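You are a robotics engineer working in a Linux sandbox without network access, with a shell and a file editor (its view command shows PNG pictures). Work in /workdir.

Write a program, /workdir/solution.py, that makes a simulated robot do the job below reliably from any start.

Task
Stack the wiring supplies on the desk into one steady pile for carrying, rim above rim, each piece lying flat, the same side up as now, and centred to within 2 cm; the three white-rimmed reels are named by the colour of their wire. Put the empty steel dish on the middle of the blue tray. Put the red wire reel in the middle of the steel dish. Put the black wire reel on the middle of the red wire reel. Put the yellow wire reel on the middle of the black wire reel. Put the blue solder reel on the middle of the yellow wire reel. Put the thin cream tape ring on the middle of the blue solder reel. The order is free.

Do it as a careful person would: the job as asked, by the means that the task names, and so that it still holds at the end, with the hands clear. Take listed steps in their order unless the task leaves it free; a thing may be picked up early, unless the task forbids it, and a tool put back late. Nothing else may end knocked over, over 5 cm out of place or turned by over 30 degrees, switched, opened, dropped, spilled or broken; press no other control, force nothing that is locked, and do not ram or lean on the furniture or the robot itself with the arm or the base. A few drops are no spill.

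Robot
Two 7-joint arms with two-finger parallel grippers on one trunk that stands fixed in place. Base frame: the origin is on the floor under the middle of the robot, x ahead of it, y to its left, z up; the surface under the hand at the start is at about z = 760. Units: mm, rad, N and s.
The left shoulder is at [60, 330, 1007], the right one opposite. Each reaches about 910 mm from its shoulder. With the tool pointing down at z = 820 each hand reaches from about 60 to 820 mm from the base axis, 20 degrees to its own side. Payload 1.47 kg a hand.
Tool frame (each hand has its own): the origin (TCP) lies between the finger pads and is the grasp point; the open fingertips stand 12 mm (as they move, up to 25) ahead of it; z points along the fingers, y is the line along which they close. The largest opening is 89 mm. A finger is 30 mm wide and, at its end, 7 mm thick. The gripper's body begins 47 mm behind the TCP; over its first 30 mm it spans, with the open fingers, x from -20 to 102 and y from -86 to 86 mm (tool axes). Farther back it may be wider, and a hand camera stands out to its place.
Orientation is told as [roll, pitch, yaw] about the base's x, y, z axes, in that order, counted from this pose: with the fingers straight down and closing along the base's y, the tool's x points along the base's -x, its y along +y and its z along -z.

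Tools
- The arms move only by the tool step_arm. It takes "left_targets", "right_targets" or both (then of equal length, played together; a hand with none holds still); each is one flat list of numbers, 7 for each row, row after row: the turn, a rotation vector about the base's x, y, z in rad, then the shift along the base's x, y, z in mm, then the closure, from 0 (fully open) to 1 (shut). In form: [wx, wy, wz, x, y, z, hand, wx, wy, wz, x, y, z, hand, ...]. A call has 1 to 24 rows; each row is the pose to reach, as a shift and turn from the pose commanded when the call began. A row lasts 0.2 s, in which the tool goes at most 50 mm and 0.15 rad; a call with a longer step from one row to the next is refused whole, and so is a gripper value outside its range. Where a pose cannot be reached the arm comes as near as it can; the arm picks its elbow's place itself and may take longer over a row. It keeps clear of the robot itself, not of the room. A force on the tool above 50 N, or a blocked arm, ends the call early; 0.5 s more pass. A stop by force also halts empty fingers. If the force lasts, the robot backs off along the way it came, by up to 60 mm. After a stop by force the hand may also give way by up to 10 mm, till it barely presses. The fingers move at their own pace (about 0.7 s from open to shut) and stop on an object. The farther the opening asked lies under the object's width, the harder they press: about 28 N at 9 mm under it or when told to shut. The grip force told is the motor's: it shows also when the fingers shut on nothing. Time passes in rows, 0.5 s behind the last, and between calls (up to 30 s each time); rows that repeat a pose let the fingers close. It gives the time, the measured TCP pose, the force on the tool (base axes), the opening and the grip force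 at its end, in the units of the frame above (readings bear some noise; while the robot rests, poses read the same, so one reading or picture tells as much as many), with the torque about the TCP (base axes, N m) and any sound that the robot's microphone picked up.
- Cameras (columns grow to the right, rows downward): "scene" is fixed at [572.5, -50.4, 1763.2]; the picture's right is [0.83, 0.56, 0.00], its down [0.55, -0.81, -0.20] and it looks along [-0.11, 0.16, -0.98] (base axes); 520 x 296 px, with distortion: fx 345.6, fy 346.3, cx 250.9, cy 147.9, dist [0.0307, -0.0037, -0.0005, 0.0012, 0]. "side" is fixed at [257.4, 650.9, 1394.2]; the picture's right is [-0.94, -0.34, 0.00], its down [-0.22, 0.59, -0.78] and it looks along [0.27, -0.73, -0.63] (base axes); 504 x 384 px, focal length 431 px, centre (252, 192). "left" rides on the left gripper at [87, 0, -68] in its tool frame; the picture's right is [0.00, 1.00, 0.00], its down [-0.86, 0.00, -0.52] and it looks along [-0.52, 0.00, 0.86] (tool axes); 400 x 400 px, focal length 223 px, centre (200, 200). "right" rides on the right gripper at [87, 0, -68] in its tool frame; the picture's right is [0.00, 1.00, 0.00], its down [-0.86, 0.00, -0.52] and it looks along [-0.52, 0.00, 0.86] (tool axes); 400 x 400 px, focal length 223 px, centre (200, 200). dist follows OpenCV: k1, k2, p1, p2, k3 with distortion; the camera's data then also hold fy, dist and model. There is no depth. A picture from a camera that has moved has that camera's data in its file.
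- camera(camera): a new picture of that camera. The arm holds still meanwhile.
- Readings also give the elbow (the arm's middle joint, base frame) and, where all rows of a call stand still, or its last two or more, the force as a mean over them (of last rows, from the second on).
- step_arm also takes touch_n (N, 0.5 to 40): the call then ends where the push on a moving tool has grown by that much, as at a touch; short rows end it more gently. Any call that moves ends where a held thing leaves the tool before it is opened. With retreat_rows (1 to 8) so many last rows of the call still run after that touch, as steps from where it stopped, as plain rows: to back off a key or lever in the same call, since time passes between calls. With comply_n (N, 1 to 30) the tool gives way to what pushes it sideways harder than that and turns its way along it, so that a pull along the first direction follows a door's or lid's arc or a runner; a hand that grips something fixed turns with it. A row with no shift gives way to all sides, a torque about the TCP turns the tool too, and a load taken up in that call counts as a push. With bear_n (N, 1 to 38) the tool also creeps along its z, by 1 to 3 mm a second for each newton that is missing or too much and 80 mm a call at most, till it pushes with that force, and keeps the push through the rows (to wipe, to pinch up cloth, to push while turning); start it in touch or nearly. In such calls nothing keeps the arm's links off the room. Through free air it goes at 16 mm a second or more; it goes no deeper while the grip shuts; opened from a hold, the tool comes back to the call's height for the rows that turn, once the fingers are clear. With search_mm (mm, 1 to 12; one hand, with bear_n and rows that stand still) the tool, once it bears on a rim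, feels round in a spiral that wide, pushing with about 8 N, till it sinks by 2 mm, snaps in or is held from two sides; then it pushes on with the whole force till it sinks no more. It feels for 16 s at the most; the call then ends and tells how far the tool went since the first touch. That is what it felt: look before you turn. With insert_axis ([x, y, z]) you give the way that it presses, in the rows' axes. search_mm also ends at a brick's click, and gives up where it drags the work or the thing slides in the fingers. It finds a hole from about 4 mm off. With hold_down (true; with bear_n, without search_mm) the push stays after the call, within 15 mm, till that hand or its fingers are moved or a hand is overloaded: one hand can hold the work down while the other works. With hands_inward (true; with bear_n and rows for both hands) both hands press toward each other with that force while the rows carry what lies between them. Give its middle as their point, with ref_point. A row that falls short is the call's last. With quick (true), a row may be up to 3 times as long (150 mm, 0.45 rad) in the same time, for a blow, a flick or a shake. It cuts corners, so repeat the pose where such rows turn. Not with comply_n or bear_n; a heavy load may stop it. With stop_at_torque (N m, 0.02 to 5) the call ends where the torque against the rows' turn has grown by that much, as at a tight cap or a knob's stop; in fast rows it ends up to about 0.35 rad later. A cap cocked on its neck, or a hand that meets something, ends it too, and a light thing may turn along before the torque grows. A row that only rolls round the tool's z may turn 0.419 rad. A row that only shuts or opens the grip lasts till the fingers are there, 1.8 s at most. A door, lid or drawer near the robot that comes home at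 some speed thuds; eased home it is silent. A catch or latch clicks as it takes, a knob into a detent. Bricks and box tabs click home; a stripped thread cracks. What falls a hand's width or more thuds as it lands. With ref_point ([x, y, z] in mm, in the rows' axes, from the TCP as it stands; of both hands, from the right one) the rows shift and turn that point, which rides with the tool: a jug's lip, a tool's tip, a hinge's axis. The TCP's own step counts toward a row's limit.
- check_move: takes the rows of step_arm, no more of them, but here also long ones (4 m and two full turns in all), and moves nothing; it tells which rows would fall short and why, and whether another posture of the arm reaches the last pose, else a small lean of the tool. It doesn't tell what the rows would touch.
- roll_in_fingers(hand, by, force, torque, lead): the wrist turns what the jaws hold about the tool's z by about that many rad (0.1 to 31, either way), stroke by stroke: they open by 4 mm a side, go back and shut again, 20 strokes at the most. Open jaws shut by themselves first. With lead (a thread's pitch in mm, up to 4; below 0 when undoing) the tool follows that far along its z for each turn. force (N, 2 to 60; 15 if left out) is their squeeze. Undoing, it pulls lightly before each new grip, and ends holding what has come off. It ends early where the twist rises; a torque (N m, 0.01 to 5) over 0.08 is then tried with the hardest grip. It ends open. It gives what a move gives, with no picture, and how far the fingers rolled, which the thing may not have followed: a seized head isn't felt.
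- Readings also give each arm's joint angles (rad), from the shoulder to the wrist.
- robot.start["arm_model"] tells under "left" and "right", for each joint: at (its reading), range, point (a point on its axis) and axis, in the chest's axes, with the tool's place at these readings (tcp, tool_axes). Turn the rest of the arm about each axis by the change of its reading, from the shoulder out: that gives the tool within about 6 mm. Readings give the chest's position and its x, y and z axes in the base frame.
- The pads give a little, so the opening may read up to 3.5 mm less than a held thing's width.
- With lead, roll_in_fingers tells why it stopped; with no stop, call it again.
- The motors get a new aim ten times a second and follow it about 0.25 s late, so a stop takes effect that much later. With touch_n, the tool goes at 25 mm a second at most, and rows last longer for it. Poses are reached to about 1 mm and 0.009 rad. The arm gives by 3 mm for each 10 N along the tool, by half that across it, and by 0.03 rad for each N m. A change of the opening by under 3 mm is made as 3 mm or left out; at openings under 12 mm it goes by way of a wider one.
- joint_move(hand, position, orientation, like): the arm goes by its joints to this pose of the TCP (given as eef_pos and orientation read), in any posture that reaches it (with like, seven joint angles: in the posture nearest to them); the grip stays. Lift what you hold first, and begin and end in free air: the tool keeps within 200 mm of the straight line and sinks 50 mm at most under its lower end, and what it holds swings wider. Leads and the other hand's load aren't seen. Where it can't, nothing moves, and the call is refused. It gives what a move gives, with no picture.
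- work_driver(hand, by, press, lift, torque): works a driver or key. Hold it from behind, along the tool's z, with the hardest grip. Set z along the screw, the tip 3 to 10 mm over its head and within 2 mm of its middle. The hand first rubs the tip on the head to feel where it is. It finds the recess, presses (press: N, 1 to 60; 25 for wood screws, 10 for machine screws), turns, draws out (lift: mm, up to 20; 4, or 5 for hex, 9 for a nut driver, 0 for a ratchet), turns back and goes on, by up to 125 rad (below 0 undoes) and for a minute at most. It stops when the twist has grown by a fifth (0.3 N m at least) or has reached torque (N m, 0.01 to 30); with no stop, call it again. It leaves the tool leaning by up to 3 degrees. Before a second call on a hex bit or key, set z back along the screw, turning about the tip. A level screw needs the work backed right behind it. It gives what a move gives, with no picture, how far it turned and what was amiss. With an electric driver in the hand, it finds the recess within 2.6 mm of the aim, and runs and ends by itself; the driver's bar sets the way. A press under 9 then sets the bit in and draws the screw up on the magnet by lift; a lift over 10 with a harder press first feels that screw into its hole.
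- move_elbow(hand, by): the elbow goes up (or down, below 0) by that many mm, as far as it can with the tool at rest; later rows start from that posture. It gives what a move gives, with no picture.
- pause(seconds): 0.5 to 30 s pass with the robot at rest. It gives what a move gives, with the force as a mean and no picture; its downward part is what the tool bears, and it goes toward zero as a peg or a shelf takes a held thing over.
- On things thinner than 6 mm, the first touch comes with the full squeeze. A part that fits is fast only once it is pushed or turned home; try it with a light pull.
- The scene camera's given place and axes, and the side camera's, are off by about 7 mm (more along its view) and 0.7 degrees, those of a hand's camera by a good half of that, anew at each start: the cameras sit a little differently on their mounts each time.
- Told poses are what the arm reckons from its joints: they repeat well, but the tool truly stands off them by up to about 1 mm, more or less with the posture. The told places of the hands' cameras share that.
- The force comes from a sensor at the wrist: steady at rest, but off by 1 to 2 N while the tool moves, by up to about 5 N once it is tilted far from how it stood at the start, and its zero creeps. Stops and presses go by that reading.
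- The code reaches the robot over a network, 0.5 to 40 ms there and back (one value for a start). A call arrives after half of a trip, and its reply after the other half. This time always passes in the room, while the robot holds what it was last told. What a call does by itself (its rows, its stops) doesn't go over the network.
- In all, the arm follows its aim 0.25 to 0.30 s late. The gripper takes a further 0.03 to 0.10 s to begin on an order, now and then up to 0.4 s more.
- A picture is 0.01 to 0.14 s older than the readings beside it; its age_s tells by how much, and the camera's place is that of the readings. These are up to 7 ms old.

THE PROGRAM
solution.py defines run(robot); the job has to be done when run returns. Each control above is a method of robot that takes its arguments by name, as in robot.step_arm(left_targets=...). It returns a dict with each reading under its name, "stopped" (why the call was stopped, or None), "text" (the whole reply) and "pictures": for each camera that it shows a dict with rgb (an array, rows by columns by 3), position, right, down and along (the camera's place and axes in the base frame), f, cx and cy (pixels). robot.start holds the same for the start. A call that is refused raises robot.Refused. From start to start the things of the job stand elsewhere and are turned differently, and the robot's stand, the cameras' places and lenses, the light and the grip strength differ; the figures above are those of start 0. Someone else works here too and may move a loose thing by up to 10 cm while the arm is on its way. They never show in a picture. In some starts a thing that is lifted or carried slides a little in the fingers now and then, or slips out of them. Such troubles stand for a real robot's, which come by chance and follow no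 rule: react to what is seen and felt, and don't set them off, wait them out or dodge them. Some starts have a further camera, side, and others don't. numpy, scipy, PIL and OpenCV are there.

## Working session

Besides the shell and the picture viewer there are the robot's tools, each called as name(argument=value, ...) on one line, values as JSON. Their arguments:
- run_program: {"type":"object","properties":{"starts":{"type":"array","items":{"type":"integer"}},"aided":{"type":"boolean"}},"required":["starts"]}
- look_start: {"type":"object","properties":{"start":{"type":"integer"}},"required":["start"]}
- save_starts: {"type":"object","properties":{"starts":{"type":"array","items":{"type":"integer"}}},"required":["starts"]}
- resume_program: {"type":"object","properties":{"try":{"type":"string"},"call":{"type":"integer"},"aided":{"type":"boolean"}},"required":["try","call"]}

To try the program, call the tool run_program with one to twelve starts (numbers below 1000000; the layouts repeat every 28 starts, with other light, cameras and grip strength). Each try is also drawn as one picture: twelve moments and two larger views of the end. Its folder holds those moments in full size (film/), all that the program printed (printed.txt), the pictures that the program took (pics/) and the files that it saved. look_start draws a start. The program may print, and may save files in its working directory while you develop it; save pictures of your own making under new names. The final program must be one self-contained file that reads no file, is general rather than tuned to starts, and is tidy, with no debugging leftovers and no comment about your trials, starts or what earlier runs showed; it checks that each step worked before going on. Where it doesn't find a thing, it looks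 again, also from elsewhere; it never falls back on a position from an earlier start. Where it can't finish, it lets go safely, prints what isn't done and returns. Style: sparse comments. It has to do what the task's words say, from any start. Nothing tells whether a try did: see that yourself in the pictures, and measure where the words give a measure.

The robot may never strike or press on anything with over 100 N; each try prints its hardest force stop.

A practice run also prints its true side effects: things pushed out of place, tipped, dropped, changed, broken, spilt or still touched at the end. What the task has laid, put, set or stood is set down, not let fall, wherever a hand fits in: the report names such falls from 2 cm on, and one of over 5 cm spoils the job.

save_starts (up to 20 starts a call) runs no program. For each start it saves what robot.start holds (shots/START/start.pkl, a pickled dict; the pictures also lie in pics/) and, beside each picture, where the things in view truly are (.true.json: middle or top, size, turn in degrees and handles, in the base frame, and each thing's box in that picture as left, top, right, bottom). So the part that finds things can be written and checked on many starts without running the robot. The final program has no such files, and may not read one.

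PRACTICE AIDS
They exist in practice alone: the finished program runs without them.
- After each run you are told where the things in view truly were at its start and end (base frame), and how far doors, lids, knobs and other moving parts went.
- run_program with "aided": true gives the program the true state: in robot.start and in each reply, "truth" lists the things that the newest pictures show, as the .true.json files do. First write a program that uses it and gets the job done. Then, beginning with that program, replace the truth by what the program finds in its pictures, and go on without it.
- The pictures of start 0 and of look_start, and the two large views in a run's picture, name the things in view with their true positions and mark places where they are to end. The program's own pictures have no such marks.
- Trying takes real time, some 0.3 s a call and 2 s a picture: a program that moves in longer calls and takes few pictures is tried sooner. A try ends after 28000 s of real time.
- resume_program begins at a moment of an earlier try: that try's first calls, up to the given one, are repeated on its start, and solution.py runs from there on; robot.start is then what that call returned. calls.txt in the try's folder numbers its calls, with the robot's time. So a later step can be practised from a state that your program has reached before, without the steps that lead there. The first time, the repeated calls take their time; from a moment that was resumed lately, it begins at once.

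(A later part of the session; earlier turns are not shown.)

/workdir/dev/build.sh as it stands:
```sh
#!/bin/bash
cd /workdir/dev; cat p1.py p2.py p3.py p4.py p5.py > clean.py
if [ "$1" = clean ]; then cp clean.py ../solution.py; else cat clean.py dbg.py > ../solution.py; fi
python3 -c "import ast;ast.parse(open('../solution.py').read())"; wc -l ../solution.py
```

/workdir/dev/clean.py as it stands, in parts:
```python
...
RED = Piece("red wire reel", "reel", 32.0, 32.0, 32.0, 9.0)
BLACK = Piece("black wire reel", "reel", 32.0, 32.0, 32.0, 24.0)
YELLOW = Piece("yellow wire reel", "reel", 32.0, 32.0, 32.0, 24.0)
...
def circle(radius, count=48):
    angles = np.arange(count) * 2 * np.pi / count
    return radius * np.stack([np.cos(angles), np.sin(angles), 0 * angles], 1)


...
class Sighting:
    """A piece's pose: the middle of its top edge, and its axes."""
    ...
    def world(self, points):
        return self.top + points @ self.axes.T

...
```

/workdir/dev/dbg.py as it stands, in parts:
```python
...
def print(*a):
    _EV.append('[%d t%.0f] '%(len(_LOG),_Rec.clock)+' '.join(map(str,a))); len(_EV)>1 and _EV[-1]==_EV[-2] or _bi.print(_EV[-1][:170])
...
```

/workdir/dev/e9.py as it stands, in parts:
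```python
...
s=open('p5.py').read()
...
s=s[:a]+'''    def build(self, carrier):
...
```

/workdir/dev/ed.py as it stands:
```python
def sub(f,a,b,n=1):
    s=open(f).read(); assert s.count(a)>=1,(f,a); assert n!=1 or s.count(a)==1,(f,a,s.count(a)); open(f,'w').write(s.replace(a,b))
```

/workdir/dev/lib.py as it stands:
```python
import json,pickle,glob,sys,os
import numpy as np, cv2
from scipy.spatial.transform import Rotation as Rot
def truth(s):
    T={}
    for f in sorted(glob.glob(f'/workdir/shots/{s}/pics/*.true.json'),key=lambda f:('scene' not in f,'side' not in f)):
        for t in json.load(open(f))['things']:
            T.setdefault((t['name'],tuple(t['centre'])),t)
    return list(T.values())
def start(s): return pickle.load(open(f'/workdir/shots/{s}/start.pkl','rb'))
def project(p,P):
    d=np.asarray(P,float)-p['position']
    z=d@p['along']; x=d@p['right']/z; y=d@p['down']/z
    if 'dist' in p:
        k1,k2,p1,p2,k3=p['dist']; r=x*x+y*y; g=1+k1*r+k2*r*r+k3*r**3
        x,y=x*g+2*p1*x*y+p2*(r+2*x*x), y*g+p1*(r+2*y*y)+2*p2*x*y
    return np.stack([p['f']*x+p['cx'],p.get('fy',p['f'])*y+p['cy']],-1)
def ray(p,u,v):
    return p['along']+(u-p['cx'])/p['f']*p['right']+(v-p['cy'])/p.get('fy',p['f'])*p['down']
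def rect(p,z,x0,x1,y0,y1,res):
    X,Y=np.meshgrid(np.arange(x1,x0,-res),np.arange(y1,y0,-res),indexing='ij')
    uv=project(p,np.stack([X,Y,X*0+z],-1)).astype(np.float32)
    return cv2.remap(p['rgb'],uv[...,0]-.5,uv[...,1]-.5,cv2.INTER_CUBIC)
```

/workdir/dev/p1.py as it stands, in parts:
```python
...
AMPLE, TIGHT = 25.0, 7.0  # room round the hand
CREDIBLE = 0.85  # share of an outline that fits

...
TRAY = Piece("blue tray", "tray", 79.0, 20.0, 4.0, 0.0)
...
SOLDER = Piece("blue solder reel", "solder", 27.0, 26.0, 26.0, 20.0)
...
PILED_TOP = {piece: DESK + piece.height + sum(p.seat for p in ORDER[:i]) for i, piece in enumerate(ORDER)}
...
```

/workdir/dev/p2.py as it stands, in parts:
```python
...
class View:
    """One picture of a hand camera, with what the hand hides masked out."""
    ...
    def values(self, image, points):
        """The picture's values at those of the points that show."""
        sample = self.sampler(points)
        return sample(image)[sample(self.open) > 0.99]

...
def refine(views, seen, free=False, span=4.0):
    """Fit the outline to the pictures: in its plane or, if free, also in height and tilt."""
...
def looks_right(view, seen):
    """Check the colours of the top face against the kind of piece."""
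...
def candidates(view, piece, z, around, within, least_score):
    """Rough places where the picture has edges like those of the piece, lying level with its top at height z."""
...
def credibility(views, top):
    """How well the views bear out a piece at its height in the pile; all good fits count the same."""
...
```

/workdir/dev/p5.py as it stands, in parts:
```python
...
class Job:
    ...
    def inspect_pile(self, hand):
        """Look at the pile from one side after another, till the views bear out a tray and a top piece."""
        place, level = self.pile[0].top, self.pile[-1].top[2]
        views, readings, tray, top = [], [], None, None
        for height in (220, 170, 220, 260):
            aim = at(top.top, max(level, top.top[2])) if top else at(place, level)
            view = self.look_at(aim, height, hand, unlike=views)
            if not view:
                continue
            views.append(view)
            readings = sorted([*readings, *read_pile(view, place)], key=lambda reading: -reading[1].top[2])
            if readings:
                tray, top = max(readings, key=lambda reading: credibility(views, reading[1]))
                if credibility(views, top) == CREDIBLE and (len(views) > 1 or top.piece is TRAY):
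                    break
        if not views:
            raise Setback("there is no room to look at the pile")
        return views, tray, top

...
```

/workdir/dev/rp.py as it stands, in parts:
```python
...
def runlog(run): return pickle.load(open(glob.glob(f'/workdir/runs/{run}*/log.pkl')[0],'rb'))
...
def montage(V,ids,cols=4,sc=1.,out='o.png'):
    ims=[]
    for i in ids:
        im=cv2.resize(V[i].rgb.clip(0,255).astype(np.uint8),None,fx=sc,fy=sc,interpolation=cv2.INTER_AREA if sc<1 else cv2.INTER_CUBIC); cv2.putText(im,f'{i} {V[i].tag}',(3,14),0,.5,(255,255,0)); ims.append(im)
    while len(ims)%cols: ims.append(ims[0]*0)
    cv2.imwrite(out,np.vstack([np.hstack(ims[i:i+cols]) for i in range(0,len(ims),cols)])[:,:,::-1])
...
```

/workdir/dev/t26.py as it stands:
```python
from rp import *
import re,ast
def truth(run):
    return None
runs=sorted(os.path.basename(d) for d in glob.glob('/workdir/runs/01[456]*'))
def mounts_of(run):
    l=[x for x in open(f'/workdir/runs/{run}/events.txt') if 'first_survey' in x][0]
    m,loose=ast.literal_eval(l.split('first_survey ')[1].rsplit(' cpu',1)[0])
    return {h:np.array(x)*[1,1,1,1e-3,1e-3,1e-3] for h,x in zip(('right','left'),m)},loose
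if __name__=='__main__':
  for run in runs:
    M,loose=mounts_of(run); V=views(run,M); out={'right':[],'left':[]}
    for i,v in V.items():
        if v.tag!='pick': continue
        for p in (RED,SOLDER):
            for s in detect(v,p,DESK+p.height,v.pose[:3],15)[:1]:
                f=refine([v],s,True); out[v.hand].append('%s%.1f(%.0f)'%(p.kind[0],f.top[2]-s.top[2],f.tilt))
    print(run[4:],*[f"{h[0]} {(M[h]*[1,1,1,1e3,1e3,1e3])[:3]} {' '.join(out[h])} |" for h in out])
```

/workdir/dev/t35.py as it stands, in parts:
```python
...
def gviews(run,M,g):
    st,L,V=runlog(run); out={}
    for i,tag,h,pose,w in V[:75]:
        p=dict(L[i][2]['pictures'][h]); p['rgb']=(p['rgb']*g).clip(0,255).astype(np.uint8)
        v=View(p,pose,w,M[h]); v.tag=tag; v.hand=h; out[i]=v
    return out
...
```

```bash
cd /workdir/dev; cat > t36.py <<'E'
from t26 import *
exec(open('t35.py').read().split("g=float")[0].split("import sys")[1])
run='022_start120'; M,_=mounts_of(run); V=gviews(run,M,1.5)
ids=[k for k in V if 127<=k<=133 and V[k].tag=='look_at']
for k in ids:
    v=V[k]; s=refine([v],Sighting(BLACK,[309,-183,832])); print(k,s.top,s.quality,s.shown,s.glare,looks_right(v,s),[c.top for c in candidates(v,BLACK,832,np.array([311,-182,780.]),150,0.275)])
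    print([ (np.percentile(v.values(v.pale,s.world(circle(r,24))),[20,50])*100) for r in (4,6,7,14,26)])
run='023_start125'; M,_=mounts_of(run); W=gviews(run,M,1.5)
for k,p,t in ((83,RED,[538,-61,792]),(134,YELLOW,[444,-71.6,864]),(137,YELLOW,[444,-71.6,864])):
    v=W[k]; s=refine([v],Sighting(p,t)); print(k,s.top,s.quality,s.shown,s.glare,looks_right(v,s))
    print([ (np.percentile(v.values(v.pale,s.world(circle(r,24))),[20,50])*100) for r in (4,6,7,14,26)])
A={**{k:V[k] for k in ids},**{k+1000:W[k] for k in (83,137)}}
montage(A,list(A),4,0.9)
E
python3 t36.py
```

```text
131 [ 310.2 -183.1  832. ] 0.8333333333333334 1.0 0.041666666666666664 True [array([ 309., -182.,  832.]), array([ 233., -244.,  832.]), array([ 233., -202.,  832.]), array([ 233., -224.,  832.]), array([317., -90., 832.]), array([ 493., -168.,  832.])]
[array([62., 66.]), array([65.6, 69.1]), array([69.4, 77.1]), array([100.6, 100.6]), array([100.6, 100.6])]
133 [ 310.2 -182.9  832. ] 0.7777777777777778 1.0 0.06944444444444445 True [array([ 311., -184.,  832.]), array([ 293., -192.,  832.]), array([ 225., -294.,  832.]), array([ 225., -256.,  832.]), array([ 387., -162.,  832.]), array([ 263., -322.,  832.])]
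[array([74. , 78.2]), array([74.7, 81.5]), array([75.4, 84.9]), array([100.6, 100.6]), array([100.6, 100.6])]
83 [538.9 -61.5 792. ] 0.20833333333333334 1.0 0.4 True
[array([61.9, 73.4]), array([59.1, 77.8]), array([72.4, 80. ]), array([100.6, 100.6]), array([100.6, 100.6])]
134 [444.  -71.6 864. ] 0.0 0.0 0.0 True
[array([64.9, 76.4]), array([63.6, 80.9]), array([64.6, 83.2]), array([100.6, 100.6]), array([100.6, 100.6])]
137 [435.4 -68.4 864. ] 0.3611111111111111 1.0 0.4 True
[array([ 89.9, 100.6]), array([ 91. , 100.6]), array([ 92.5, 100.6]), array([100.6, 100.6]), array([100.6, 100.6])]
```

View /workdir/dev/o.png

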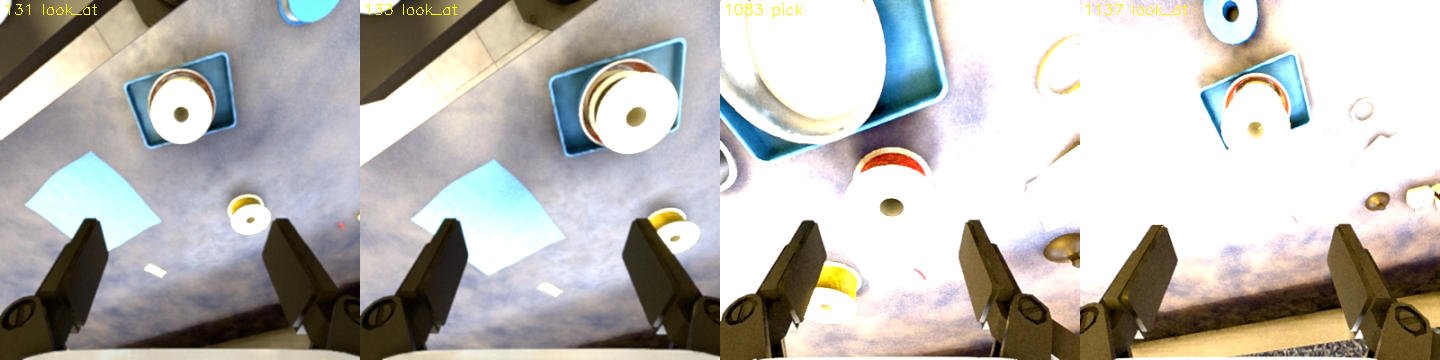

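```bash
cd /workdir/dev; python3 - <<'E'
from ed import sub
sub('p1.py','CREDIBLE = 0.85','CREDIBLE = 0.75')
sub('p5.py','''                if credibility(views, top) == CREDIBLE and (len(views) > 1 or top.piece is TRAY):
                    break
''','''                fallen = top.top[2] < min(level, PILED_TOP[SOLDER]) - 2
                if credibility(views, top) == CREDIBLE and not fallen and (len(views) > 1 or top.piece is TRAY):
                    break
''')
E
./build.sh; (for g in 1.15 1.3; do timeout 280 python3 t35.py $g '023*125' '023*128' '022*113' '022*114'; echo; done > a.txt 2>&1; timeout 200 python3 t35.py 1.5 '022*120' >> a.txt &) ; timeout 400 python3 t35.py 0.6 '023*129' '022*119' '022*115' '023*131' '023*135' '022*114' > b.txt 2>&1; sleep 5; cat a.txt; echo; echo; cat b.txt
```

```text
1411 ../solution.py
2/113 b118 | 2/114 b92 | 3/125 b147 stack134 yellow  [] rc137 1->5 c0.75 | 3/128 b118 | 
2/113 b134 | 2/114 b104 | 3/125 b166 rc58 1->1 c0.40 stack134 yellow  [] rc137 1->1 c0.40 | 3/128 b134 | 
2/120 b146 | 

2/114 b48 | 2/115 b39 | 2/119 b39 | 3/129 b38 | 3/131 b42 | 3/135 b42 | 
```

run_program(starts=[125,136,137,138,139,141,151,153])

```text
start 125: the program ran to its end; ended at 384 s after 195 calls; force stops 0; side effects: none; picture: runs/024_start125/film.png
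truly, at the start (base frame, mm): steel dish middle [321.0, 32.0, 776.0], turned 6.0 degrees; parts tray middle [440.0, -70.0, 770.0], turned 90.0 degrees; wire reel middle [538.0, -61.0, 776.0], turned -6.0 degrees; wire reel middle [463.0, -196.0, 776.0], turned 149.0 degrees; wire reel middle [637.0, -173.0, 776.0], turned 77.0 degrees; solder reel middle [341.0, -61.0, 773.0], turned 80.0 degrees; tape roll middle [498.0, 67.0, 762.0], turned 72.0 degrees; charging lead middle [467.0, 231.0, 762.0]; charging lead plug middle [548.0, 186.0, 763.0], turned -82.0 degrees; screen wipe middle [575.0, 100.0, 763.0], its own corners [[599.0, 84.0, 762.0], [596.0, 119.0, 762.0], [551.0, 116.0, 767.0], [555.0, 81.0, 771.0]], 100% lying open; screen wipe middle [578.0, 79.0, 762.0], its own corners [[618.0, 73.0, 760.0], [570.0, 118.0, 761.0], [540.0, 84.0, 771.0], [586.0, 39.0, 762.0]], 100% lying open; screen wipe middle [601.0, 71.0, 761.0], its own corners [[639.0, 58.0, 761.0], [628.0, 101.0, 760.0], [564.0, 84.0, 765.0], [575.0, 41.0, 763.0]], 100% lying open; lens protector pack middle [668.0, 204.0, 807.0], turned 105.0 degrees; lens film card middle [571.0, 280.0, 761.0], turned 75.0 degrees; phone charger middle [684.0, 142.0, 770.0], turned 88.0 degrees; camera glass sleeve middle [683.0, 233.0, 804.0], turned 94.0 degrees
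truly, at the end (base frame, mm): steel dish middle [441.0, -69.0, 780.0], turned -53.0 degrees; parts tray middle [440.0, -70.0, 770.0], turned 90.0 degrees; wire reel middle [443.0, -69.0, 784.0], turned 15.0 degrees; wire reel middle [443.0, -70.0, 816.0], turned -171.0 degrees; wire reel middle [443.0, -69.0, 848.0], turned 87.0 degrees; solder reel middle [444.0, -69.0, 877.0], turned 80.0 degrees; tape roll middle [443.0, -70.0, 892.0], turned 50.0 degrees; video signal meter middle [490.0, 520.0, 992.0], turned 85.0 degrees; channel dial middle [515.0, 536.0, 985.0], turned to 0.0 degrees (shut 0.0, open 180.0); charging lead middle [467.0, 231.0, 762.0]; microfibre cloth middle [397.0, -468.0, 761.0], its own corners [[498.0, -548.0, 761.0], [479.0, -372.0, 761.0], [302.0, -390.0, 761.0], [321.0, -566.0, 761.0]], 100% lying open; screen protector sleeve middle [556.0, 325.0, 763.0], turned 85.0 degrees; charging lead plug middle [548.0, 186.0, 763.0], turned -82.0 degrees; lens film card middle [571.0, 280.0, 761.0], turned 75.0 degrees; screen protector sleeve middle [577.0, 328.0, 765.0], turned 84.0 degrees
truly, parts that move: channel dial turns from 0 (shut) to 180 (open) degrees: 0 at the start, 0 to 0 on the way, 0 at the end; first drone motor bell turns from 0 (shut) to 360 (open) degrees: -0 at the start, -0 to -0 on the way, -0 at the end; second drone motor bell turns from 0 (shut) to 360 (open) degrees: 0 at the start, 0 to 0 on the way, 0 at the end; flight stack case lid turns from 0 (shut) to 170 (open) degrees: -0 at the start, -0 to -0 on the way, -0 at the end; radio power switch turns from -18 (shut) to 18 (open) degrees: -18 at the start, -18 to -18 on the way, -18 at the end
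[163 t319] Setback: the blue solder reel is not where it was
[195 t384] The pile is complete.
calls 195 pics 60 cpu 40 wall 352

start 136: the program ran to its end; ended at 359 s after 185 calls; force stops 0; side effects: none; picture: runs/024_start136/film.png
truly, at the start (base frame, mm): steel dish middle [299.0, 219.0, 776.0], turned -10.0 degrees; parts tray middle [435.0, 35.0, 770.0], turned 13.0 degrees; wire reel middle [592.0, 30.0, 776.0], turned 35.0 degrees; wire reel middle [445.0, -196.0, 776.0], turned -58.0 degrees; wire reel middle [637.0, -75.0, 776.0], turned -147.0 degrees; solder reel middle [310.0, -49.0, 773.0], turned -1.0 degrees; tape roll middle [426.0, 157.0, 762.0], turned 23.0 degrees; lens protector pack middle [668.0, 304.0, 807.0], turned 105.0 degrees; camera glass sleeve middle [683.0, 333.0, 804.0], turned 94.0 degrees; watch glass sleeve middle [700.0, 320.0, 796.0], turned 94.0 degrees; charging lead plug middle [548.0, 286.0, 763.0], turned -82.0 degrees; lens film card middle [571.0, 380.0, 761.0], turned 75.0 degrees; dust sticker sheet middle [650.0, 396.0, 769.0], its own corners [[664.0, 384.0, 769.0], [657.0, 413.0, 769.0], [636.0, 408.0, 769.0], [643.0, 379.0, 769.0]], 100% lying open; packet rack middle [691.0, 318.0, 773.0], turned 105.0 degrees; flip phone glass sleeve middle [608.0, 421.0, 767.0], turned 86.0 degrees; screen protector sleeve middle [577.0, 428.0, 765.0], turned 84.0 degrees
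truly, at the end (base frame, mm): steel dish middle [435.0, 36.0, 780.0], turned 40.0 degrees; parts tray middle [435.0, 35.0, 770.0], turned 13.0 degrees; wire reel middle [436.0, 36.0, 784.0], turned 25.0 degrees; wire reel middle [436.0, 36.0, 816.0], turned -38.0 degrees; wire reel middle [437.0, 36.0, 848.0], turned -127.0 degrees; solder reel middle [437.0, 36.0, 877.0], turned -11.0 degrees; tape roll middle [435.0, 36.0, 892.0], turned -26.0 degrees; microfibre cloth middle [397.0, -368.0, 761.0], its own corners [[498.0, -448.0, 761.0], [479.0, -272.0, 761.0], [302.0, -290.0, 761.0], [321.0, -466.0, 761.0]], 100% lying open; charging lead middle [467.0, 331.0, 762.0]; video signal meter middle [490.0, 620.0, 992.0], turned 85.0 degrees; charging lead plug middle [548.0, 286.0, 763.0], turned -82.0 degrees; channel dial middle [515.0, 636.0, 985.0], turned to 0.0 degrees (shut 0.0, open 180.0); lens film card middle [571.0, 380.0, 761.0], turned 75.0 degrees; screen protector sleeve middle [556.0, 425.0, 763.0], turned 85.0 degrees; screen wipe middle [575.0, 200.0, 763.0], its own corners [[599.0, 184.0, 762.0], [596.0, 219.0, 762.0], [551.0, 216.0, 767.0], [555.0, 181.0, 771.0]], 100% lying open; screen wipe middle [578.0, 179.0, 762.0], its own corners [[618.0, 173.0, 760.0], [570.0, 218.0, 761.0], [540.0, 184.0, 771.0], [586.0, 139.0, 762.0]], 100% lying open
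truly, parts that move: channel dial turns from 0 (shut) to 180 (open) degrees: 0 at the start, 0 to 0 on the way, 0 at the end; flight stack case lid turns from 0 (shut) to 170 (open) degrees: -0 at the start, -0 to -0 on the way, -0 at the end; first drone motor bell turns from 0 (shut) to 360 (open) degrees: -0 at the start, -0 to -0 on the way, -0 at the end; second drone motor bell turns from 0 (shut) to 360 (open) degrees: 0 at the start, 0 to 0 on the way, 0 at the end
[185 t359] The pile is complete.
calls 185 pics 57 cpu 37 wall 336

start 137: the program ran to its end; ended at 438 s after 204 calls; force stops 0; side effects: none; picture: runs/024_start137/film.png
truly, at the start (base frame, mm): steel dish middle [534.0, 134.0, 776.0], turned 95.0 degrees; parts tray middle [490.0, -70.0, 770.0], turned 90.0 degrees; wire reel middle [614.0, -15.0, 776.0], turned -51.0 degrees; wire reel middle [424.0, -220.0, 776.0], turned -162.0 degrees; wire reel middle [647.0, -154.0, 776.0], turned -20.0 degrees; solder reel middle [392.0, -111.0, 773.0], turned 167.0 degrees; tape roll middle [844.0, 192.0, 762.0], turned -158.0 degrees; charging lead middle [517.0, 231.0, 762.0]; charging lead plug middle [598.0, 186.0, 763.0], turned -82.0 degrees; screen wipe middle [625.0, 100.0, 763.0], its own corners [[649.0, 84.0, 762.0], [646.0, 119.0, 762.0], [601.0, 116.0, 767.0], [605.0, 81.0, 771.0]], 100% lying open; screen wipe middle [628.0, 79.0, 762.0], its own corners [[668.0, 73.0, 760.0], [620.0, 118.0, 761.0], [590.0, 84.0, 771.0], [636.0, 39.0, 762.0]], 100% lying open; screen wipe middle [651.0, 71.0, 761.0], its own corners [[689.0, 58.0, 761.0], [678.0, 101.0, 760.0], [614.0, 84.0, 765.0], [625.0, 41.0, 763.0]], 100% lying open; lens protector pack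 middle [718.0, 204.0, 807.0], turned 105.0 degrees; lens film card middle [621.0, 280.0, 761.0], turned 75.0 degrees; microfibre cloth middle [447.0, -468.0, 761.0], its own corners [[548.0, -548.0, 761.0], [529.0, -372.0, 761.0], [352.0, -390.0, 761.0], [371.0, -566.0, 761.0]], 100% lying open; screen protector sleeve middle [606.0, 325.0, 763.0], turned 85.0 degrees
truly, at the end (base frame, mm): steel dish middle [489.0, -68.0, 780.0], turned 75.0 degrees; parts tray middle [490.0, -70.0, 770.0], turned 90.0 degrees; wire reel middle [489.0, -68.0, 784.0], turned -31.0 degrees; wire reel middle [489.0, -68.0, 816.0], turned -153.0 degrees; wire reel middle [490.0, -68.0, 848.0], turned -9.0 degrees; solder reel middle [490.0, -67.0, 877.0], turned 147.0 degrees; tape roll middle [489.0, -67.0, 892.0], turned 176.0 degrees; video signal meter middle [540.0, 520.0, 992.0], turned 85.0 degrees; channel dial middle [565.0, 536.0, 985.0], turned to 0.0 degrees (shut 0.0, open 180.0); charging lead middle [517.0, 231.0, 762.0]; microfibre cloth middle [447.0, -468.0, 761.0], its own corners [[548.0, -548.0, 761.0], [529.0, -372.0, 761.0], [352.0, -390.0, 761.0], [371.0, -566.0, 761.0]], 100% lying open; battery charger plug middle [387.0, 710.0, 1018.0], turned 90.0 degrees
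truly, parts that move: channel dial turns from 0 (shut) to 180 (open) degrees: 0 at the start, 0 to 0 on the way, 0 at the end; flight stack case lid turns from 0 (shut) to 170 (open) degrees: -0 at the start, -0 to -0 on the way, -0 at the end; first drone motor bell turns from 0 (shut) to 360 (open) degrees: -0 at the start, -0 to -0 on the way, -0 at the end; second drone motor bell turns from 0 (shut) to 360 (open) degrees: 0 at the start, 0 to 0 on the way, 0 at the end
[157 t355] Setback: the tape ring is not where it was
[204 t438] The pile is complete.
calls 204 pics 60 cpu 75 wall 431

start 138: the program ran to its end; ended at 396 s after 199 calls; force stops 0; side effects: none; picture: runs/024_start138/film.png
truly, at the start (base frame, mm): steel dish middle [417.0, 136.0, 776.0], turned -126.0 degrees; parts tray middle [440.0, -20.0, 770.0], turned 90.0 degrees; wire reel middle [560.0, -6.0, 776.0], turned -130.0 degrees; wire reel middle [393.0, -185.0, 776.0], turned 72.0 degrees; wire reel middle [598.0, -138.0, 776.0], turned -4.0 degrees; solder reel middle [318.0, -38.0, 773.0], turned 91.0 degrees; tape roll middle [727.0, 103.0, 762.0], turned 22.0 degrees; charging lead plug middle [548.0, 236.0, 763.0], turned -82.0 degrees; charging lead middle [467.0, 281.0, 762.0]; screen wipe middle [575.0, 150.0, 763.0], its own corners [[599.0, 134.0, 762.0], [596.0, 169.0, 762.0], [551.0, 166.0, 767.0], [555.0, 131.0, 771.0]], 100% lying open; lens protector pack middle [668.0, 254.0, 807.0], turned 105.0 degrees; screen wipe middle [578.0, 129.0, 762.0], its own corners [[618.0, 123.0, 760.0], [570.0, 168.0, 761.0], [540.0, 134.0, 771.0], [586.0, 89.0, 762.0]], 100% lying open; lens film card middle [571.0, 330.0, 761.0], turned 75.0 degrees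; screen wipe middle [601.0, 121.0, 761.0], its own corners [[639.0, 108.0, 761.0], [628.0, 151.0, 760.0], [564.0, 134.0, 765.0], [575.0, 91.0, 763.0]], 100% lying open; camera glass sleeve middle [683.0, 283.0, 804.0], turned 94.0 degrees; microfibre cloth middle [397.0, -418.0, 761.0], its own corners [[498.0, -498.0, 761.0], [479.0, -322.0, 761.0], [302.0, -340.0, 761.0], [321.0, -516.0, 761.0]], 100% lying open
truly, at the end (base frame, mm): steel dish middle [440.0, -20.0, 780.0], turned -137.0 degrees; parts tray middle [440.0, -20.0, 770.0], turned 90.0 degrees; wire reel middle [441.0, -20.0, 784.0], turned -106.0 degrees; wire reel middle [441.0, -19.0, 816.0], turned 92.0 degrees; wire reel middle [441.0, -19.0, 848.0], turned 16.0 degrees; solder reel middle [442.0, -19.0, 877.0], turned 81.0 degrees; tape roll middle [441.0, -20.0, 892.0], turned -8.0 degrees; microfibre cloth middle [397.0, -418.0, 761.0], its own corners [[498.0, -498.0, 761.0], [479.0, -322.0, 761.0], [302.0, -340.0, 761.0], [321.0, -516.0, 761.0]], 100% lying open; charging lead middle [467.0, 281.0, 762.0]; video signal meter middle [490.0, 570.0, 992.0], turned 85.0 degrees; channel dial middle [515.0, 586.0, 985.0], turned to 0.0 degrees (shut 0.0, open 180.0); charging lead plug middle [548.0, 236.0, 763.0], turned -82.0 degrees; screen protector sleeve middle [556.0, 375.0, 763.0], turned 85.0 degrees; lens film card middle [571.0, 330.0, 761.0], turned 75.0 degrees; screen protector sleeve middle [577.0, 378.0, 765.0], turned 84.0 degrees; charging lead plug middle [556.0, 135.0, 763.0], turned -80.0 degrees
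truly, parts that move: channel dial turns from 0 (shut) to 180 (open) degrees: 0 at the start, 0 to 0 on the way, 0 at the end; flight stack case lid turns from 0 (shut) to 170 (open) degrees: -0 at the start, -0 to -0 on the way, -0 at the end; first drone motor bell turns from 0 (shut) to 360 (open) degrees: -0 at the start, -0 to -0 on the way, -0 at the end; second drone motor bell turns from 0 (shut) to 360 (open) degrees: 0 at the start, 0 to 0 on the way, 0 at the end
[86 t190] Setback: the red wire reel is not where it was
[199 t396] The pile is complete.
calls 199 pics 60 cpu 40 wall 356

start 139: the program ran to its end; ended at 335 s after 180 calls; force stops 0; side effects: none; picture: runs/024_start139/film.png
truly, at the start (base frame, mm): steel dish middle [279.0, 173.0, 776.0], turned -167.0 degrees; parts tray middle [440.0, -70.0, 770.0], turned 90.0 degrees; wire reel middle [570.0, -50.0, 776.0], turned 90.0 degrees; wire reel middle [455.0, -203.0, 776.0], turned 7.0 degrees; wire reel middle [637.0, -165.0, 776.0], turned 114.0 degrees; solder reel middle [337.0, -78.0, 773.0], turned -120.0 degrees; tape roll middle [448.0, 28.0, 762.0], turned -98.0 degrees; screen wipe middle [575.0, 100.0, 763.0], its own corners [[599.0, 84.0, 762.0], [596.0, 119.0, 762.0], [551.0, 116.0, 767.0], [555.0, 81.0, 771.0]], 100% lying open; charging lead plug middle [548.0, 186.0, 763.0], turned -82.0 degrees; charging lead middle [467.0, 231.0, 762.0]; screen wipe middle [578.0, 79.0, 762.0], its own corners [[618.0, 73.0, 760.0], [570.0, 118.0, 761.0], [540.0, 84.0, 771.0], [586.0, 39.0, 762.0]], 100% lying open; screen wipe middle [599.0, -466.0, 761.0], its own corners [[625.0, -467.0, 763.0], [616.0, -447.0, 763.0], [574.0, -466.0, 761.0],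 [583.0, -486.0, 761.0]], 100% lying open; screen wipe middle [601.0, 71.0, 761.0], its own corners [[639.0, 58.0, 761.0], [628.0, 101.0, 760.0], [564.0, 84.0, 765.0], [575.0, 41.0, 763.0]], 100% lying open; microfibre cloth middle [397.0, -468.0, 761.0], its own corners [[498.0, -548.0, 761.0], [479.0, -372.0, 761.0], [302.0, -390.0, 761.0], [321.0, -566.0, 761.0]], 100% lying open; lens protector pack middle [668.0, 204.0, 807.0], turned 105.0 degrees; lens film card middle [571.0, 280.0, 761.0], turned 75.0 degrees
truly, at the end (base frame, mm): steel dish middle [439.0, -69.0, 780.0], turned -178.0 degrees; parts tray middle [440.0, -70.0, 770.0], turned 90.0 degrees; wire reel middle [441.0, -69.0, 784.0], turned 108.0 degrees; wire reel middle [441.0, -69.0, 816.0], turned 48.0 degrees; wire reel middle [442.0, -70.0, 848.0], turned 123.0 degrees; solder reel middle [441.0, -70.0, 877.0], turned -129.0 degrees; tape roll middle [441.0, -70.0, 892.0], turned -7.0 degrees; video signal meter middle [490.0, 520.0, 992.0], turned 85.0 degrees; channel dial middle [515.0, 536.0, 985.0], turned to 0.0 degrees (shut 0.0, open 180.0); charging lead middle [467.0, 231.0, 762.0]; microfibre cloth middle [397.0, -468.0, 761.0], its own corners [[498.0, -548.0, 761.0], [479.0, -372.0, 761.0], [302.0, -390.0, 761.0], [321.0, -566.0, 761.0]], 100% lying open; screen protector sleeve middle [556.0, 325.0, 763.0], turned 85.0 degrees; charging lead plug middle [548.0, 186.0, 763.0], turned -82.0 degrees; battery charger plug middle [337.0, 710.0, 1018.0], turned 90.0 degrees; lens film card middle [571.0, 280.0, 761.0], turned 75.0 degrees; screen protector sleeve middle [577.0, 328.0, 765.0], turned 84.0 degrees
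truly, parts that move: channel dial turns from 0 (shut) to 180 (open) degrees: 0 at the start, 0 to 0 on the way, 0 at the end; first drone motor bell turns from 0 (shut) to 360 (open) degrees: -0 at the start, -0 to -0 on the way, -0 at the end; flight stack case lid turns from 0 (shut) to 170 (open) degrees: -0 at the start, -0 to -0 on the way, -0 at the end; second drone motor bell turns from 0 (shut) to 360 (open) degrees: 0 at the start, 0 to 0 on the way, 0 at the end
[180 t336] The pile is complete.
calls 180 pics 57 cpu 39 wall 334

start 141: the program ran to its end; ended at 588 s after 249 calls; force stops 0; side effects: none; picture: runs/024_start141/film.png
truly, at the start (base frame, mm): steel dish middle [403.0, 223.0, 776.0], turned 172.0 degrees; parts tray middle [363.0, -223.0, 770.0], turned 67.0 degrees; wire reel middle [604.0, -1.0, 776.0], turned -167.0 degrees; wire reel middle [510.0, -190.0, 776.0], turned 90.0 degrees; wire reel middle [597.0, -160.0, 776.0], turned -91.0 degrees; solder reel middle [337.0, -48.0, 773.0], turned -1.0 degrees; tape roll middle [837.0, 282.0, 762.0], turned -17.0 degrees; charging lead middle [517.0, 281.0, 762.0]; microfibre cloth middle [447.0, -418.0, 761.0], its own corners [[548.0, -498.0, 761.0], [529.0, -322.0, 761.0], [352.0, -340.0, 761.0], [371.0, -516.0, 761.0]], 100% lying open; charging lead plug middle [598.0, 236.0, 763.0], turned -82.0 degrees; screen wipe middle [625.0, 150.0, 763.0], its own corners [[649.0, 134.0, 762.0], [646.0, 169.0, 762.0], [601.0, 166.0, 767.0], [605.0, 131.0, 771.0]], 100% lying open; screen wipe middle [628.0, 129.0, 762.0], its own corners [[668.0, 123.0, 760.0], [620.0, 168.0, 761.0], [590.0, 134.0, 771.0], [636.0, 89.0, 762.0]], 100% lying open; screen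 wipe middle [651.0, 121.0, 761.0], its own corners [[689.0, 108.0, 761.0], [678.0, 151.0, 760.0], [614.0, 134.0, 765.0], [625.0, 91.0, 763.0]], 100% lying open; lens protector pack middle [718.0, 254.0, 807.0], turned 105.0 degrees; lens film card middle [621.0, 330.0, 761.0], turned 75.0 degrees; suction cup middle [722.0, 127.0, 770.0], turned 90.0 degrees
truly, at the end (base frame, mm): steel dish middle [363.0, -222.0, 780.0], turned 132.0 degrees; parts tray middle [363.0, -223.0, 770.0], turned 67.0 degrees; wire reel middle [364.0, -222.0, 784.0], turned -154.0 degrees; wire reel middle [364.0, -222.0, 816.0], turned 80.0 degrees; wire reel middle [364.0, -221.0, 848.0], turned -96.0 degrees; solder reel middle [363.0, -222.0, 877.0], turned -31.0 degrees; tape roll middle [363.0, -222.0, 892.0], turned -47.0 degrees; microfibre cloth middle [447.0, -418.0, 761.0], its own corners [[548.0, -498.0, 761.0], [529.0, -322.0, 761.0], [352.0, -340.0, 761.0], [371.0, -516.0, 761.0]], 100% lying open; charging lead middle [517.0, 281.0, 762.0]; video signal meter middle [540.0, 570.0, 992.0], turned 85.0 degrees; channel dial middle [565.0, 586.0, 985.0], turned to 0.0 degrees (shut 0.0, open 180.0)
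truly, parts that move: channel dial turns from 0 (shut) to 180 (open) degrees: 0 at the start, 0 to 0 on the way, 0 at the end; flight stack case lid turns from 0 (shut) to 170 (open) degrees: -0 at the start, -0 to -0 on the way, -0 at the end; first drone motor bell turns from 0 (shut) to 360 (open) degrees: -0 at the start, -0 to -0 on the way, -0 at the end; second drone motor bell turns from 0 (shut) to 360 (open) degrees: 0 at the start, 0 to 0 on the way, 0 at the end
[86 t195] Setback: the red wire reel is not where it was
[187 t465] Setback: the tape ring slipped out of the fingers
[249 t588] The pile is complete.
calls 249 pics 68 cpu 96 wall 537

start 151: the program ran to its end; ended at 434 s after 202 calls; force stops 0; side effects: none; picture: runs/024_start151/film.png
truly, at the start (base frame, mm): steel dish middle [474.0, 229.0, 776.0], turned 60.0 degrees; parts tray middle [339.0, -75.0, 770.0], turned 175.0 degrees; wire reel middle [620.0, 50.0, 776.0], turned 90.0 degrees; wire reel middle [414.0, -213.0, 776.0], turned 151.0 degrees; wire reel middle [618.0, -177.0, 776.0], turned 17.0 degrees; solder reel middle [333.0, 39.0, 773.0], turned -162.0 degrees; tape roll middle [828.0, 251.0, 762.0], turned 131.0 degrees; screen wipe middle [649.0, -366.0, 761.0], its own corners [[675.0, -367.0, 763.0], [666.0, -347.0, 763.0], [624.0, -366.0, 761.0], [633.0, -386.0, 761.0]], 100% lying open; microfibre cloth middle [447.0, -368.0, 761.0], its own corners [[548.0, -448.0, 761.0], [529.0, -272.0, 761.0], [352.0, -290.0, 761.0], [371.0, -466.0, 761.0]], 100% lying open; data lead middle [913.0, -320.0, 942.0]; charging lead middle [517.0, 331.0, 762.0]; screen wipe middle [628.0, 179.0, 762.0], its own corners [[668.0, 173.0, 760.0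], [620.0, 218.0, 761.0], [590.0, 184.0, 771.0], [636.0, 139.0, 762.0]], 100% lying open; screen wipe middle [625.0, 200.0, 763.0], its own corners [[649.0, 184.0, 762.0], [646.0, 219.0, 762.0], [601.0, 216.0, 767.0], [605.0, 181.0, 771.0]], 100% lying open; charging lead plug middle [598.0, 286.0, 763.0], turned -82.0 degrees; screen wipe middle [651.0, 171.0, 761.0], its own corners [[689.0, 158.0, 761.0], [678.0, 201.0, 760.0], [614.0, 184.0, 765.0], [625.0, 141.0, 763.0]], 100% lying open
truly, at the end (base frame, mm): steel dish middle [339.0, -74.0, 780.0], turned 81.0 degrees; parts tray middle [339.0, -75.0, 770.0], turned 175.0 degrees; wire reel middle [339.0, -73.0, 784.0], turned 75.0 degrees; wire reel middle [340.0, -74.0, 816.0], turned 175.0 degrees; wire reel middle [340.0, -73.0, 848.0], turned 36.0 degrees; solder reel middle [341.0, -73.0, 877.0], turned 147.0 degrees; tape roll middle [343.0, -73.0, 892.0], turned -6.0 degrees; microfibre cloth middle [447.0, -368.0, 761.0], its own corners [[548.0, -448.0, 761.0], [529.0, -272.0, 761.0], [352.0, -290.0, 761.0], [371.0, -466.0, 761.0]], 100% lying open; charging lead middle [517.0, 331.0, 762.0]; video signal meter middle [540.0, 620.0, 992.0], turned 85.0 degrees; charging lead plug middle [598.0, 286.0, 763.0], turned -82.0 degrees
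truly, parts that move: flight stack case lid turns from 0 (shut) to 170 (open) degrees: -0 at the start, -0 to -0 on the way, -0 at the end; first drone motor bell turns from 0 (shut) to 360 (open) degrees: -0 at the start, -0 to -0 on the way, -0 at the end; second drone motor bell turns from 0 (shut) to 360 (open) degrees: 0 at the start, 0 to 0 on the way, 0 at the end
[202 t434] The pile is complete.
calls 202 pics 59 cpu 62 wall 436

start 153: the program ran to its end; ended at 372 s after 193 calls; force stops 0; side effects: none; picture: runs/024_start153/film.png
truly, at the start (base frame, mm): steel dish middle [321.0, 32.0, 776.0], turned 6.0 degrees; parts tray middle [440.0, -70.0, 770.0], turned 90.0 degrees; wire reel middle [538.0, -61.0, 776.0], turned -6.0 degrees; wire reel middle [463.0, -196.0, 776.0], turned 149.0 degrees; wire reel middle [637.0, -173.0, 776.0], turned 77.0 degrees; solder reel middle [341.0, -61.0, 773.0], turned 80.0 degrees; tape roll middle [498.0, 67.0, 762.0], turned 72.0 degrees; screen wipe middle [575.0, 100.0, 763.0], its own corners [[599.0, 84.0, 762.0], [596.0, 119.0, 762.0], [551.0, 116.0, 767.0], [555.0, 81.0, 771.0]], 100% lying open; screen wipe middle [578.0, 79.0, 762.0], its own corners [[618.0, 73.0, 760.0], [570.0, 118.0, 761.0], [540.0, 84.0, 771.0], [586.0, 39.0, 762.0]], 100% lying open; screen wipe middle [601.0, 71.0, 761.0], its own corners [[639.0, 58.0, 761.0], [628.0, 101.0, 760.0], [564.0, 84.0, 765.0], [575.0, 41.0, 763.0]], 100% lying open; charging lead plug middle [548.0, 186.0, 763.0], turned -82.0 degrees; charging lead middle [467.0, 231.0, 762.0]; lens protector pack middle [668.0, 204.0, 807.0], turned 105.0 degrees; suction cup middle [672.0, 77.0, 770.0], turned 90.0 degrees;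 phone charger middle [684.0, 142.0, 770.0], turned 88.0 degrees; lens film card middle [571.0, 280.0, 761.0], turned 75.0 degrees
truly, at the end (base frame, mm): steel dish middle [440.0, -69.0, 780.0], turned -54.0 degrees; parts tray middle [440.0, -70.0, 770.0], turned 90.0 degrees; wire reel middle [440.0, -68.0, 784.0], turned 16.0 degrees; wire reel middle [441.0, -69.0, 816.0], turned -172.0 degrees; wire reel middle [440.0, -69.0, 848.0], turned 86.0 degrees; solder reel middle [441.0, -69.0, 877.0], turned 51.0 degrees; tape roll middle [441.0, -67.0, 892.0], turned 21.0 degrees; meter power switch middle [514.0, 490.0, 987.0], turned to -18.0 degrees (shut -18.0, open 18.0); video signal meter middle [490.0, 520.0, 992.0], turned 85.0 degrees; channel dial middle [515.0, 536.0, 985.0], turned to 0.0 degrees (shut 0.0, open 180.0); microfibre cloth middle [397.0, -468.0, 761.0], its own corners [[498.0, -548.0, 761.0], [479.0, -372.0, 761.0], [302.0, -390.0, 761.0], [321.0, -566.0, 761.0]], 100% lying open; stubby antenna middle [600.0, 615.0, 954.0], turned 90.0 degrees; charging lead middle [467.0, 231.0, 762.0]; screen protector sleeve middle [556.0, 325.0, 763.0], turned 85.0 degrees; screen protector sleeve middle [577.0, 328.0, 765.0], turned 84.0 degrees; lens film card middle [571.0, 280.0, 761.0], turned 75.0 degrees
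truly, parts that move: flight stack case lid turns from 0 (shut) to 170 (open) degrees: -0 at the start, -0 to -0 on the way, -0 at the end; first drone motor bell turns from 0 (shut) to 360 (open) degrees: -0 at the start, -0 to -0 on the way, -0 at the end; second drone motor bell turns from 0 (shut) to 360 (open) degrees: 0 at the start, 0 to 0 on the way, 0 at the end; meter power switch turns from -18 (shut) to 18 (open) degrees: -18 at the start, -18 to -18 on the way, -18 at the end; channel dial turns from 0 (shut) to 180 (open) degrees: 0 at the start, 0 to 0 on the way, 0 at the end
[163 t318] Setback: the blue solder reel is not where it was
[193 t372] The pile is complete.
calls 193 pics 60 cpu 41 wall 343
```

```bash
cd /workdir; for r in 125 153; do awk -F'[][ ]' '$2>=150 && $2<=175' runs/024_start$r/events.txt | grep -v "route\|measure\|stop:" | cut -c1-200 | head -20; echo; done; awk -F'[][ ]' '$2>=178 && $2<=225' runs/024_start141/events.txt | grep -v "route\|plan_grasp" | cut -c1-200 | head -30; cd dev; python3 rp.py 024_start153 156-172 5 0.7
```

```text
[153 t299] feel (True, 'goal', [342.1, -61.9, 800.4, -0.2, -0.2, 0.1], 'short', [0.2, -0.3, 10.8]) cpu0.0
[157 t303] stack ([342.3, -60.8, 786.0], ('tape ring', [342.3, -61.7, 791.0])) cpu0.1
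[157 t303] plan_grasp ('blue solder reel', 'right', [347.9, -61.8, 790.3, -10.0, 10.0, 0.0], 25.0) cpu0.1
[163 t319] recognise ('blue solder reel', 1, None) cpu0.0
[163 t319] Setback: the blue solder reel is not where it was
[168 t327] recognise ('blue solder reel', 2, ([342.7, -61.5, 786.0], 0.0, 96.5, 100.0)) cpu0.0
[168 t327] plan_grasp ('blue solder reel', 'left', [348.4, -61.5, 790.3, 0.0, 10.0, 0.0], 25.0) cpu0.2
[173 t344] recognise ('blue solder reel', 1, ([342.1, -60.6, 786.0], 0.0, 98.6, 100.0)) cpu0.0
[175 t348] feel (False, 'goal', [347.9, -60.6, 790.3, 0.0, 10.0, 0.0], 'short', [0.4, -0.2, -0.6]) cpu0.0

[153 t297] feel (True, 'goal', [340.5, -61.5, 800.6, 0.2, 0.1, 0.0], 'short', [0.4, 0.2, 11.2]) cpu0.0
[157 t301] stack ([340.7, -61.1, 786.0], ('tape ring', [341.6, -60.6, 791.0])) cpu0.1
[157 t301] plan_grasp ('blue solder reel', 'right', [345.4, -62.0, 791.2, -10.0, 15.0, 0.0], 25.0) cpu0.2
[163 t318] recognise ('blue solder reel', 1, None) cpu0.0
[163 t318] Setback: the blue solder reel is not where it was
[168 t326] recognise ('blue solder reel', 2, ([341.2, -60.7, 786.0], 0.0, 100.0, 100.0)) cpu0.0
[168 t326] plan_grasp ('blue solder reel', 'right', [345.9, -59.8, 791.2, 10.0, 15.0, -0.0], 25.0) cpu0.2
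[171 t334] recognise ('blue solder reel', 1, ([341.0, -61.3, 786.0], 0.0, 100.0, 100.0)) cpu0.0
[173 t338] feel (False, 'goal', [345.7, -60.5, 791.2, 10.0, 15.0, -0.0], 'short', [0.6, -0.4, -0.0]) cpu0.0
[175 t340] pick ('blue solder reel', [(53.1, [345.7, -61.6, 799.3, 9.7, 15.1, 0.3])]) cpu3.1
[175 t340] plan_setting [444.7, -70.9, 895.2, -20.0, 15.1, 0.0] cpu0.0

[179 t453] recognise ('tape ring', 1, ([808.9, 65.2, 765.0], 0.0, 100.0, 100.0)) cpu0.0
[181 t458]    stop: stopped in row 13 (left hand): the force on the tool changed by as much as was asked; the commanded pose now lies on the row's line, as far along as t
[181 t458] feel (True, 'goal', [810.3, 65.2, 782.4, 0.0, 25.0, 0.0], 'short', [0.5, -0.3, 5.0]) cpu0.0
[184 t462] pick ('tape ring', [(32.4, [809.9, 65.1, 797.5, 0.2, 25.2, -0.3])]) cpu0.2
[184 t462] plan_setting [336.8, -48.0, 815.6, 0.0, 25.2, 0.0] cpu0.1
[185 t462] measure_load ([11.1, -0.5, 22.0], 'tilt', 0.0) cpu0.0
[185 t462] plan_lookout ([52.0, 30.0, 0.0], 'hazard', 0.0) cpu0.1
[186 t464]    stop: stopped in row 5 (left hand): the held thing left the tool; the commanded pose is now the measured one
[187 t465] Setback: the tape ring slipped out of the fingers
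[194 t483] recount (5, [361.6, -221.4, 780.0], [362.6, -220.9, 864.0]) cpu1.0
[200 t499] recognise ('tape ring', 2, ([802.9, 56.6, 765.0], 0.0, 100.0, 100.0)) cpu0.0
[204 t510] recognise ('tape ring', 1, ([801.7, 55.8, 765.0], 0.0, 100.0, 100.0)) cpu0.0
[206 t514]    stop: stopped in row 12 (left hand): the force on the tool changed by as much as was asked; the commanded pose now lies on the row's line, as far along as t
[206 t514] feel (True, 'goal', [803.1, 55.8, 782.5, 0.0, 25.0, 0.0], 'short', [0.2, -0.0, 4.8]) cpu0.0
[209 t518] pick ('tape ring', [(32.1, [802.8, 55.8, 797.8, 0.0, 25.4, 0.2])]) cpu0.2
[209 t518] plan_setting [337.7, -48.0, 815.6, 0.0, 25.4, 0.0] cpu0.1
[210 t518] measure_load ([11.9, -0.6, 21.6], 'tilt', 0.1) cpu0.0
[210 t518] plan_lookout ([52.0, 30.0, 0.0], 'hazard', 0.0) cpu0.1
[213 t525] measure_load ([11.9, -0.6, 21.6], 'tilt', 0.1) cpu0.0
[215 t527] measure_load ([11.9, -0.6, 21.6], 'tilt', 0.1) cpu0.0
[216 t530]    stop: stopped in row 10 (left hand): the force on the tool changed by as much as was asked; the commanded pose now lies on the row's line, as far along as t
[217 t530] feel (True, 'goal', [337.5, -48.1, 804.6, 0.0, 25.5, 0.2], 'short', [0.3, -0.5, 10.8]) cpu0.0
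[221 t535] stack ([336.0, -48.6, 786.0], ('tape ring', [337.9, -49.4, 791.0])) cpu0.1
```

View /workdir/dev/o.png

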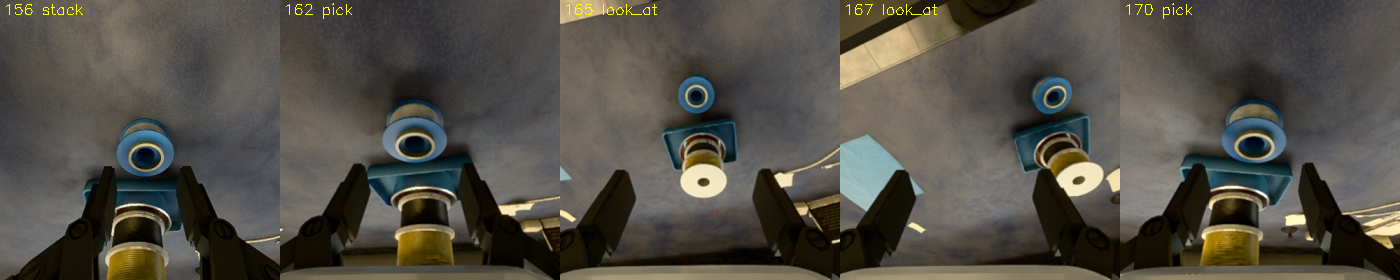

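```bash
cd /workdir/dev; cat > t37.py <<'E'
from t26 import *
for run in sorted(os.path.basename(d) for d in glob.glob('/workdir/runs/02[2-4]*')):
    M,_=mounts_of(run); st,L,VV=runlog(run); o=[]
    for i,tag,h,pose,w in VV[:110]:
        if tag!='pick' or abs(w-70)>2.5: continue
        v=View(L[i][2]['pictures'][h],pose,w,M[h])
        c=[refine([v],r) for r in candidates(v,SOLDER,786,pose[:3],30,0.2)]
        if not c: o.append('none'); continue
        s=max(c,key=lambda s:s.quality)
        def level(image,radii,share=50): return np.percentile(v.values(image,s.world(np.vstack([circle(r,24) for r in radii]))),share)
        b=v.rgb[...,2]
        o.append('l%.0f q%.2f b%.2f hub%.2f %.2f'%(pose[4],s.quality,level(v.blue,(21,24),30),level(b,(4,),25)/level(b,(22,)),level(b,(3,6),15)/level(b,(22,))))
    print(run[-3:],*o,end=' | ')
E
python3 t37.py
```

```text
112 l0 q1.00 b0.18 hub0.11 0.09 | 113 l-0 q0.99 b0.13 hub0.11 0.09 | 114 l-0 q0.99 b0.20 hub0.11 0.09 | 115 l-0 q0.97 b0.20 hub0.08 0.05 | 116 l-0 q1.00 b0.19 hub0.11 0.09 | 117 l-0 q1.00 b0.15 hub0.11 0.10 l-0 q1.00 b0.15 hub0.11 0.10 | 118 l0 q1.00 b0.17 hub0.10 0.10 | 119 l-0 q0.99 b0.22 hub0.08 0.05 | 120 l0 q1.00 b0.17 hub0.14 0.13 | 121 l0 q1.00 b0.17 hub0.13 0.12 | 122 l0 q0.99 b0.19 hub0.06 0.04 | 123 l0 q1.00 b0.24 hub0.14 0.13 | 124 l0 q1.00 b0.20 hub0.10 0.08 | 125 | 126 l-0 q1.00 b0.17 hub0.09 0.06 | 127 l-0 q1.00 b0.16 hub0.10 0.08 | 128 l-0 q1.00 b0.12 hub0.10 0.09 | 129 l-0 q1.00 b0.21 hub0.10 0.09 l-0 q1.00 b0.19 hub0.12 0.09 | 130 l-0 q1.00 b0.15 hub0.11 0.10 | 131 l0 q1.00 b0.13 hub0.10 0.06 | 132 l-0 q1.00 b0.18 hub0.09 0.08 | 133 l0 q0.99 b0.19 hub0.09 0.07 | 134 l0 q1.00 b0.20 hub0.12 0.11 | 135 l-0 q1.00 b0.22 hub0.08 0.07 | 125 l10 q0.97 b0.07 hub0.18 0.16 l10 q0.99 b0.15 hub0.13 0.11 | 136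 l0 q0.99 b0.15 hub0.08 0.07 | 137 l10 q1.00 b0.15 hub0.07 0.07 | 138 l-0 q1.00 b0.16 hub0.12 0.09 | 139 l10 q1.00 b0.11 hub0.13 0.12 | 141 l-0 q0.99 b0.17 hub0.10 0.09 | 151 l2 q0.99 b0.21 hub0.17 0.15 | 153 l15 q0.97 b0.09 hub0.11 0.11 l15 q1.00 b0.14 hub0.16 0.13 | 
```

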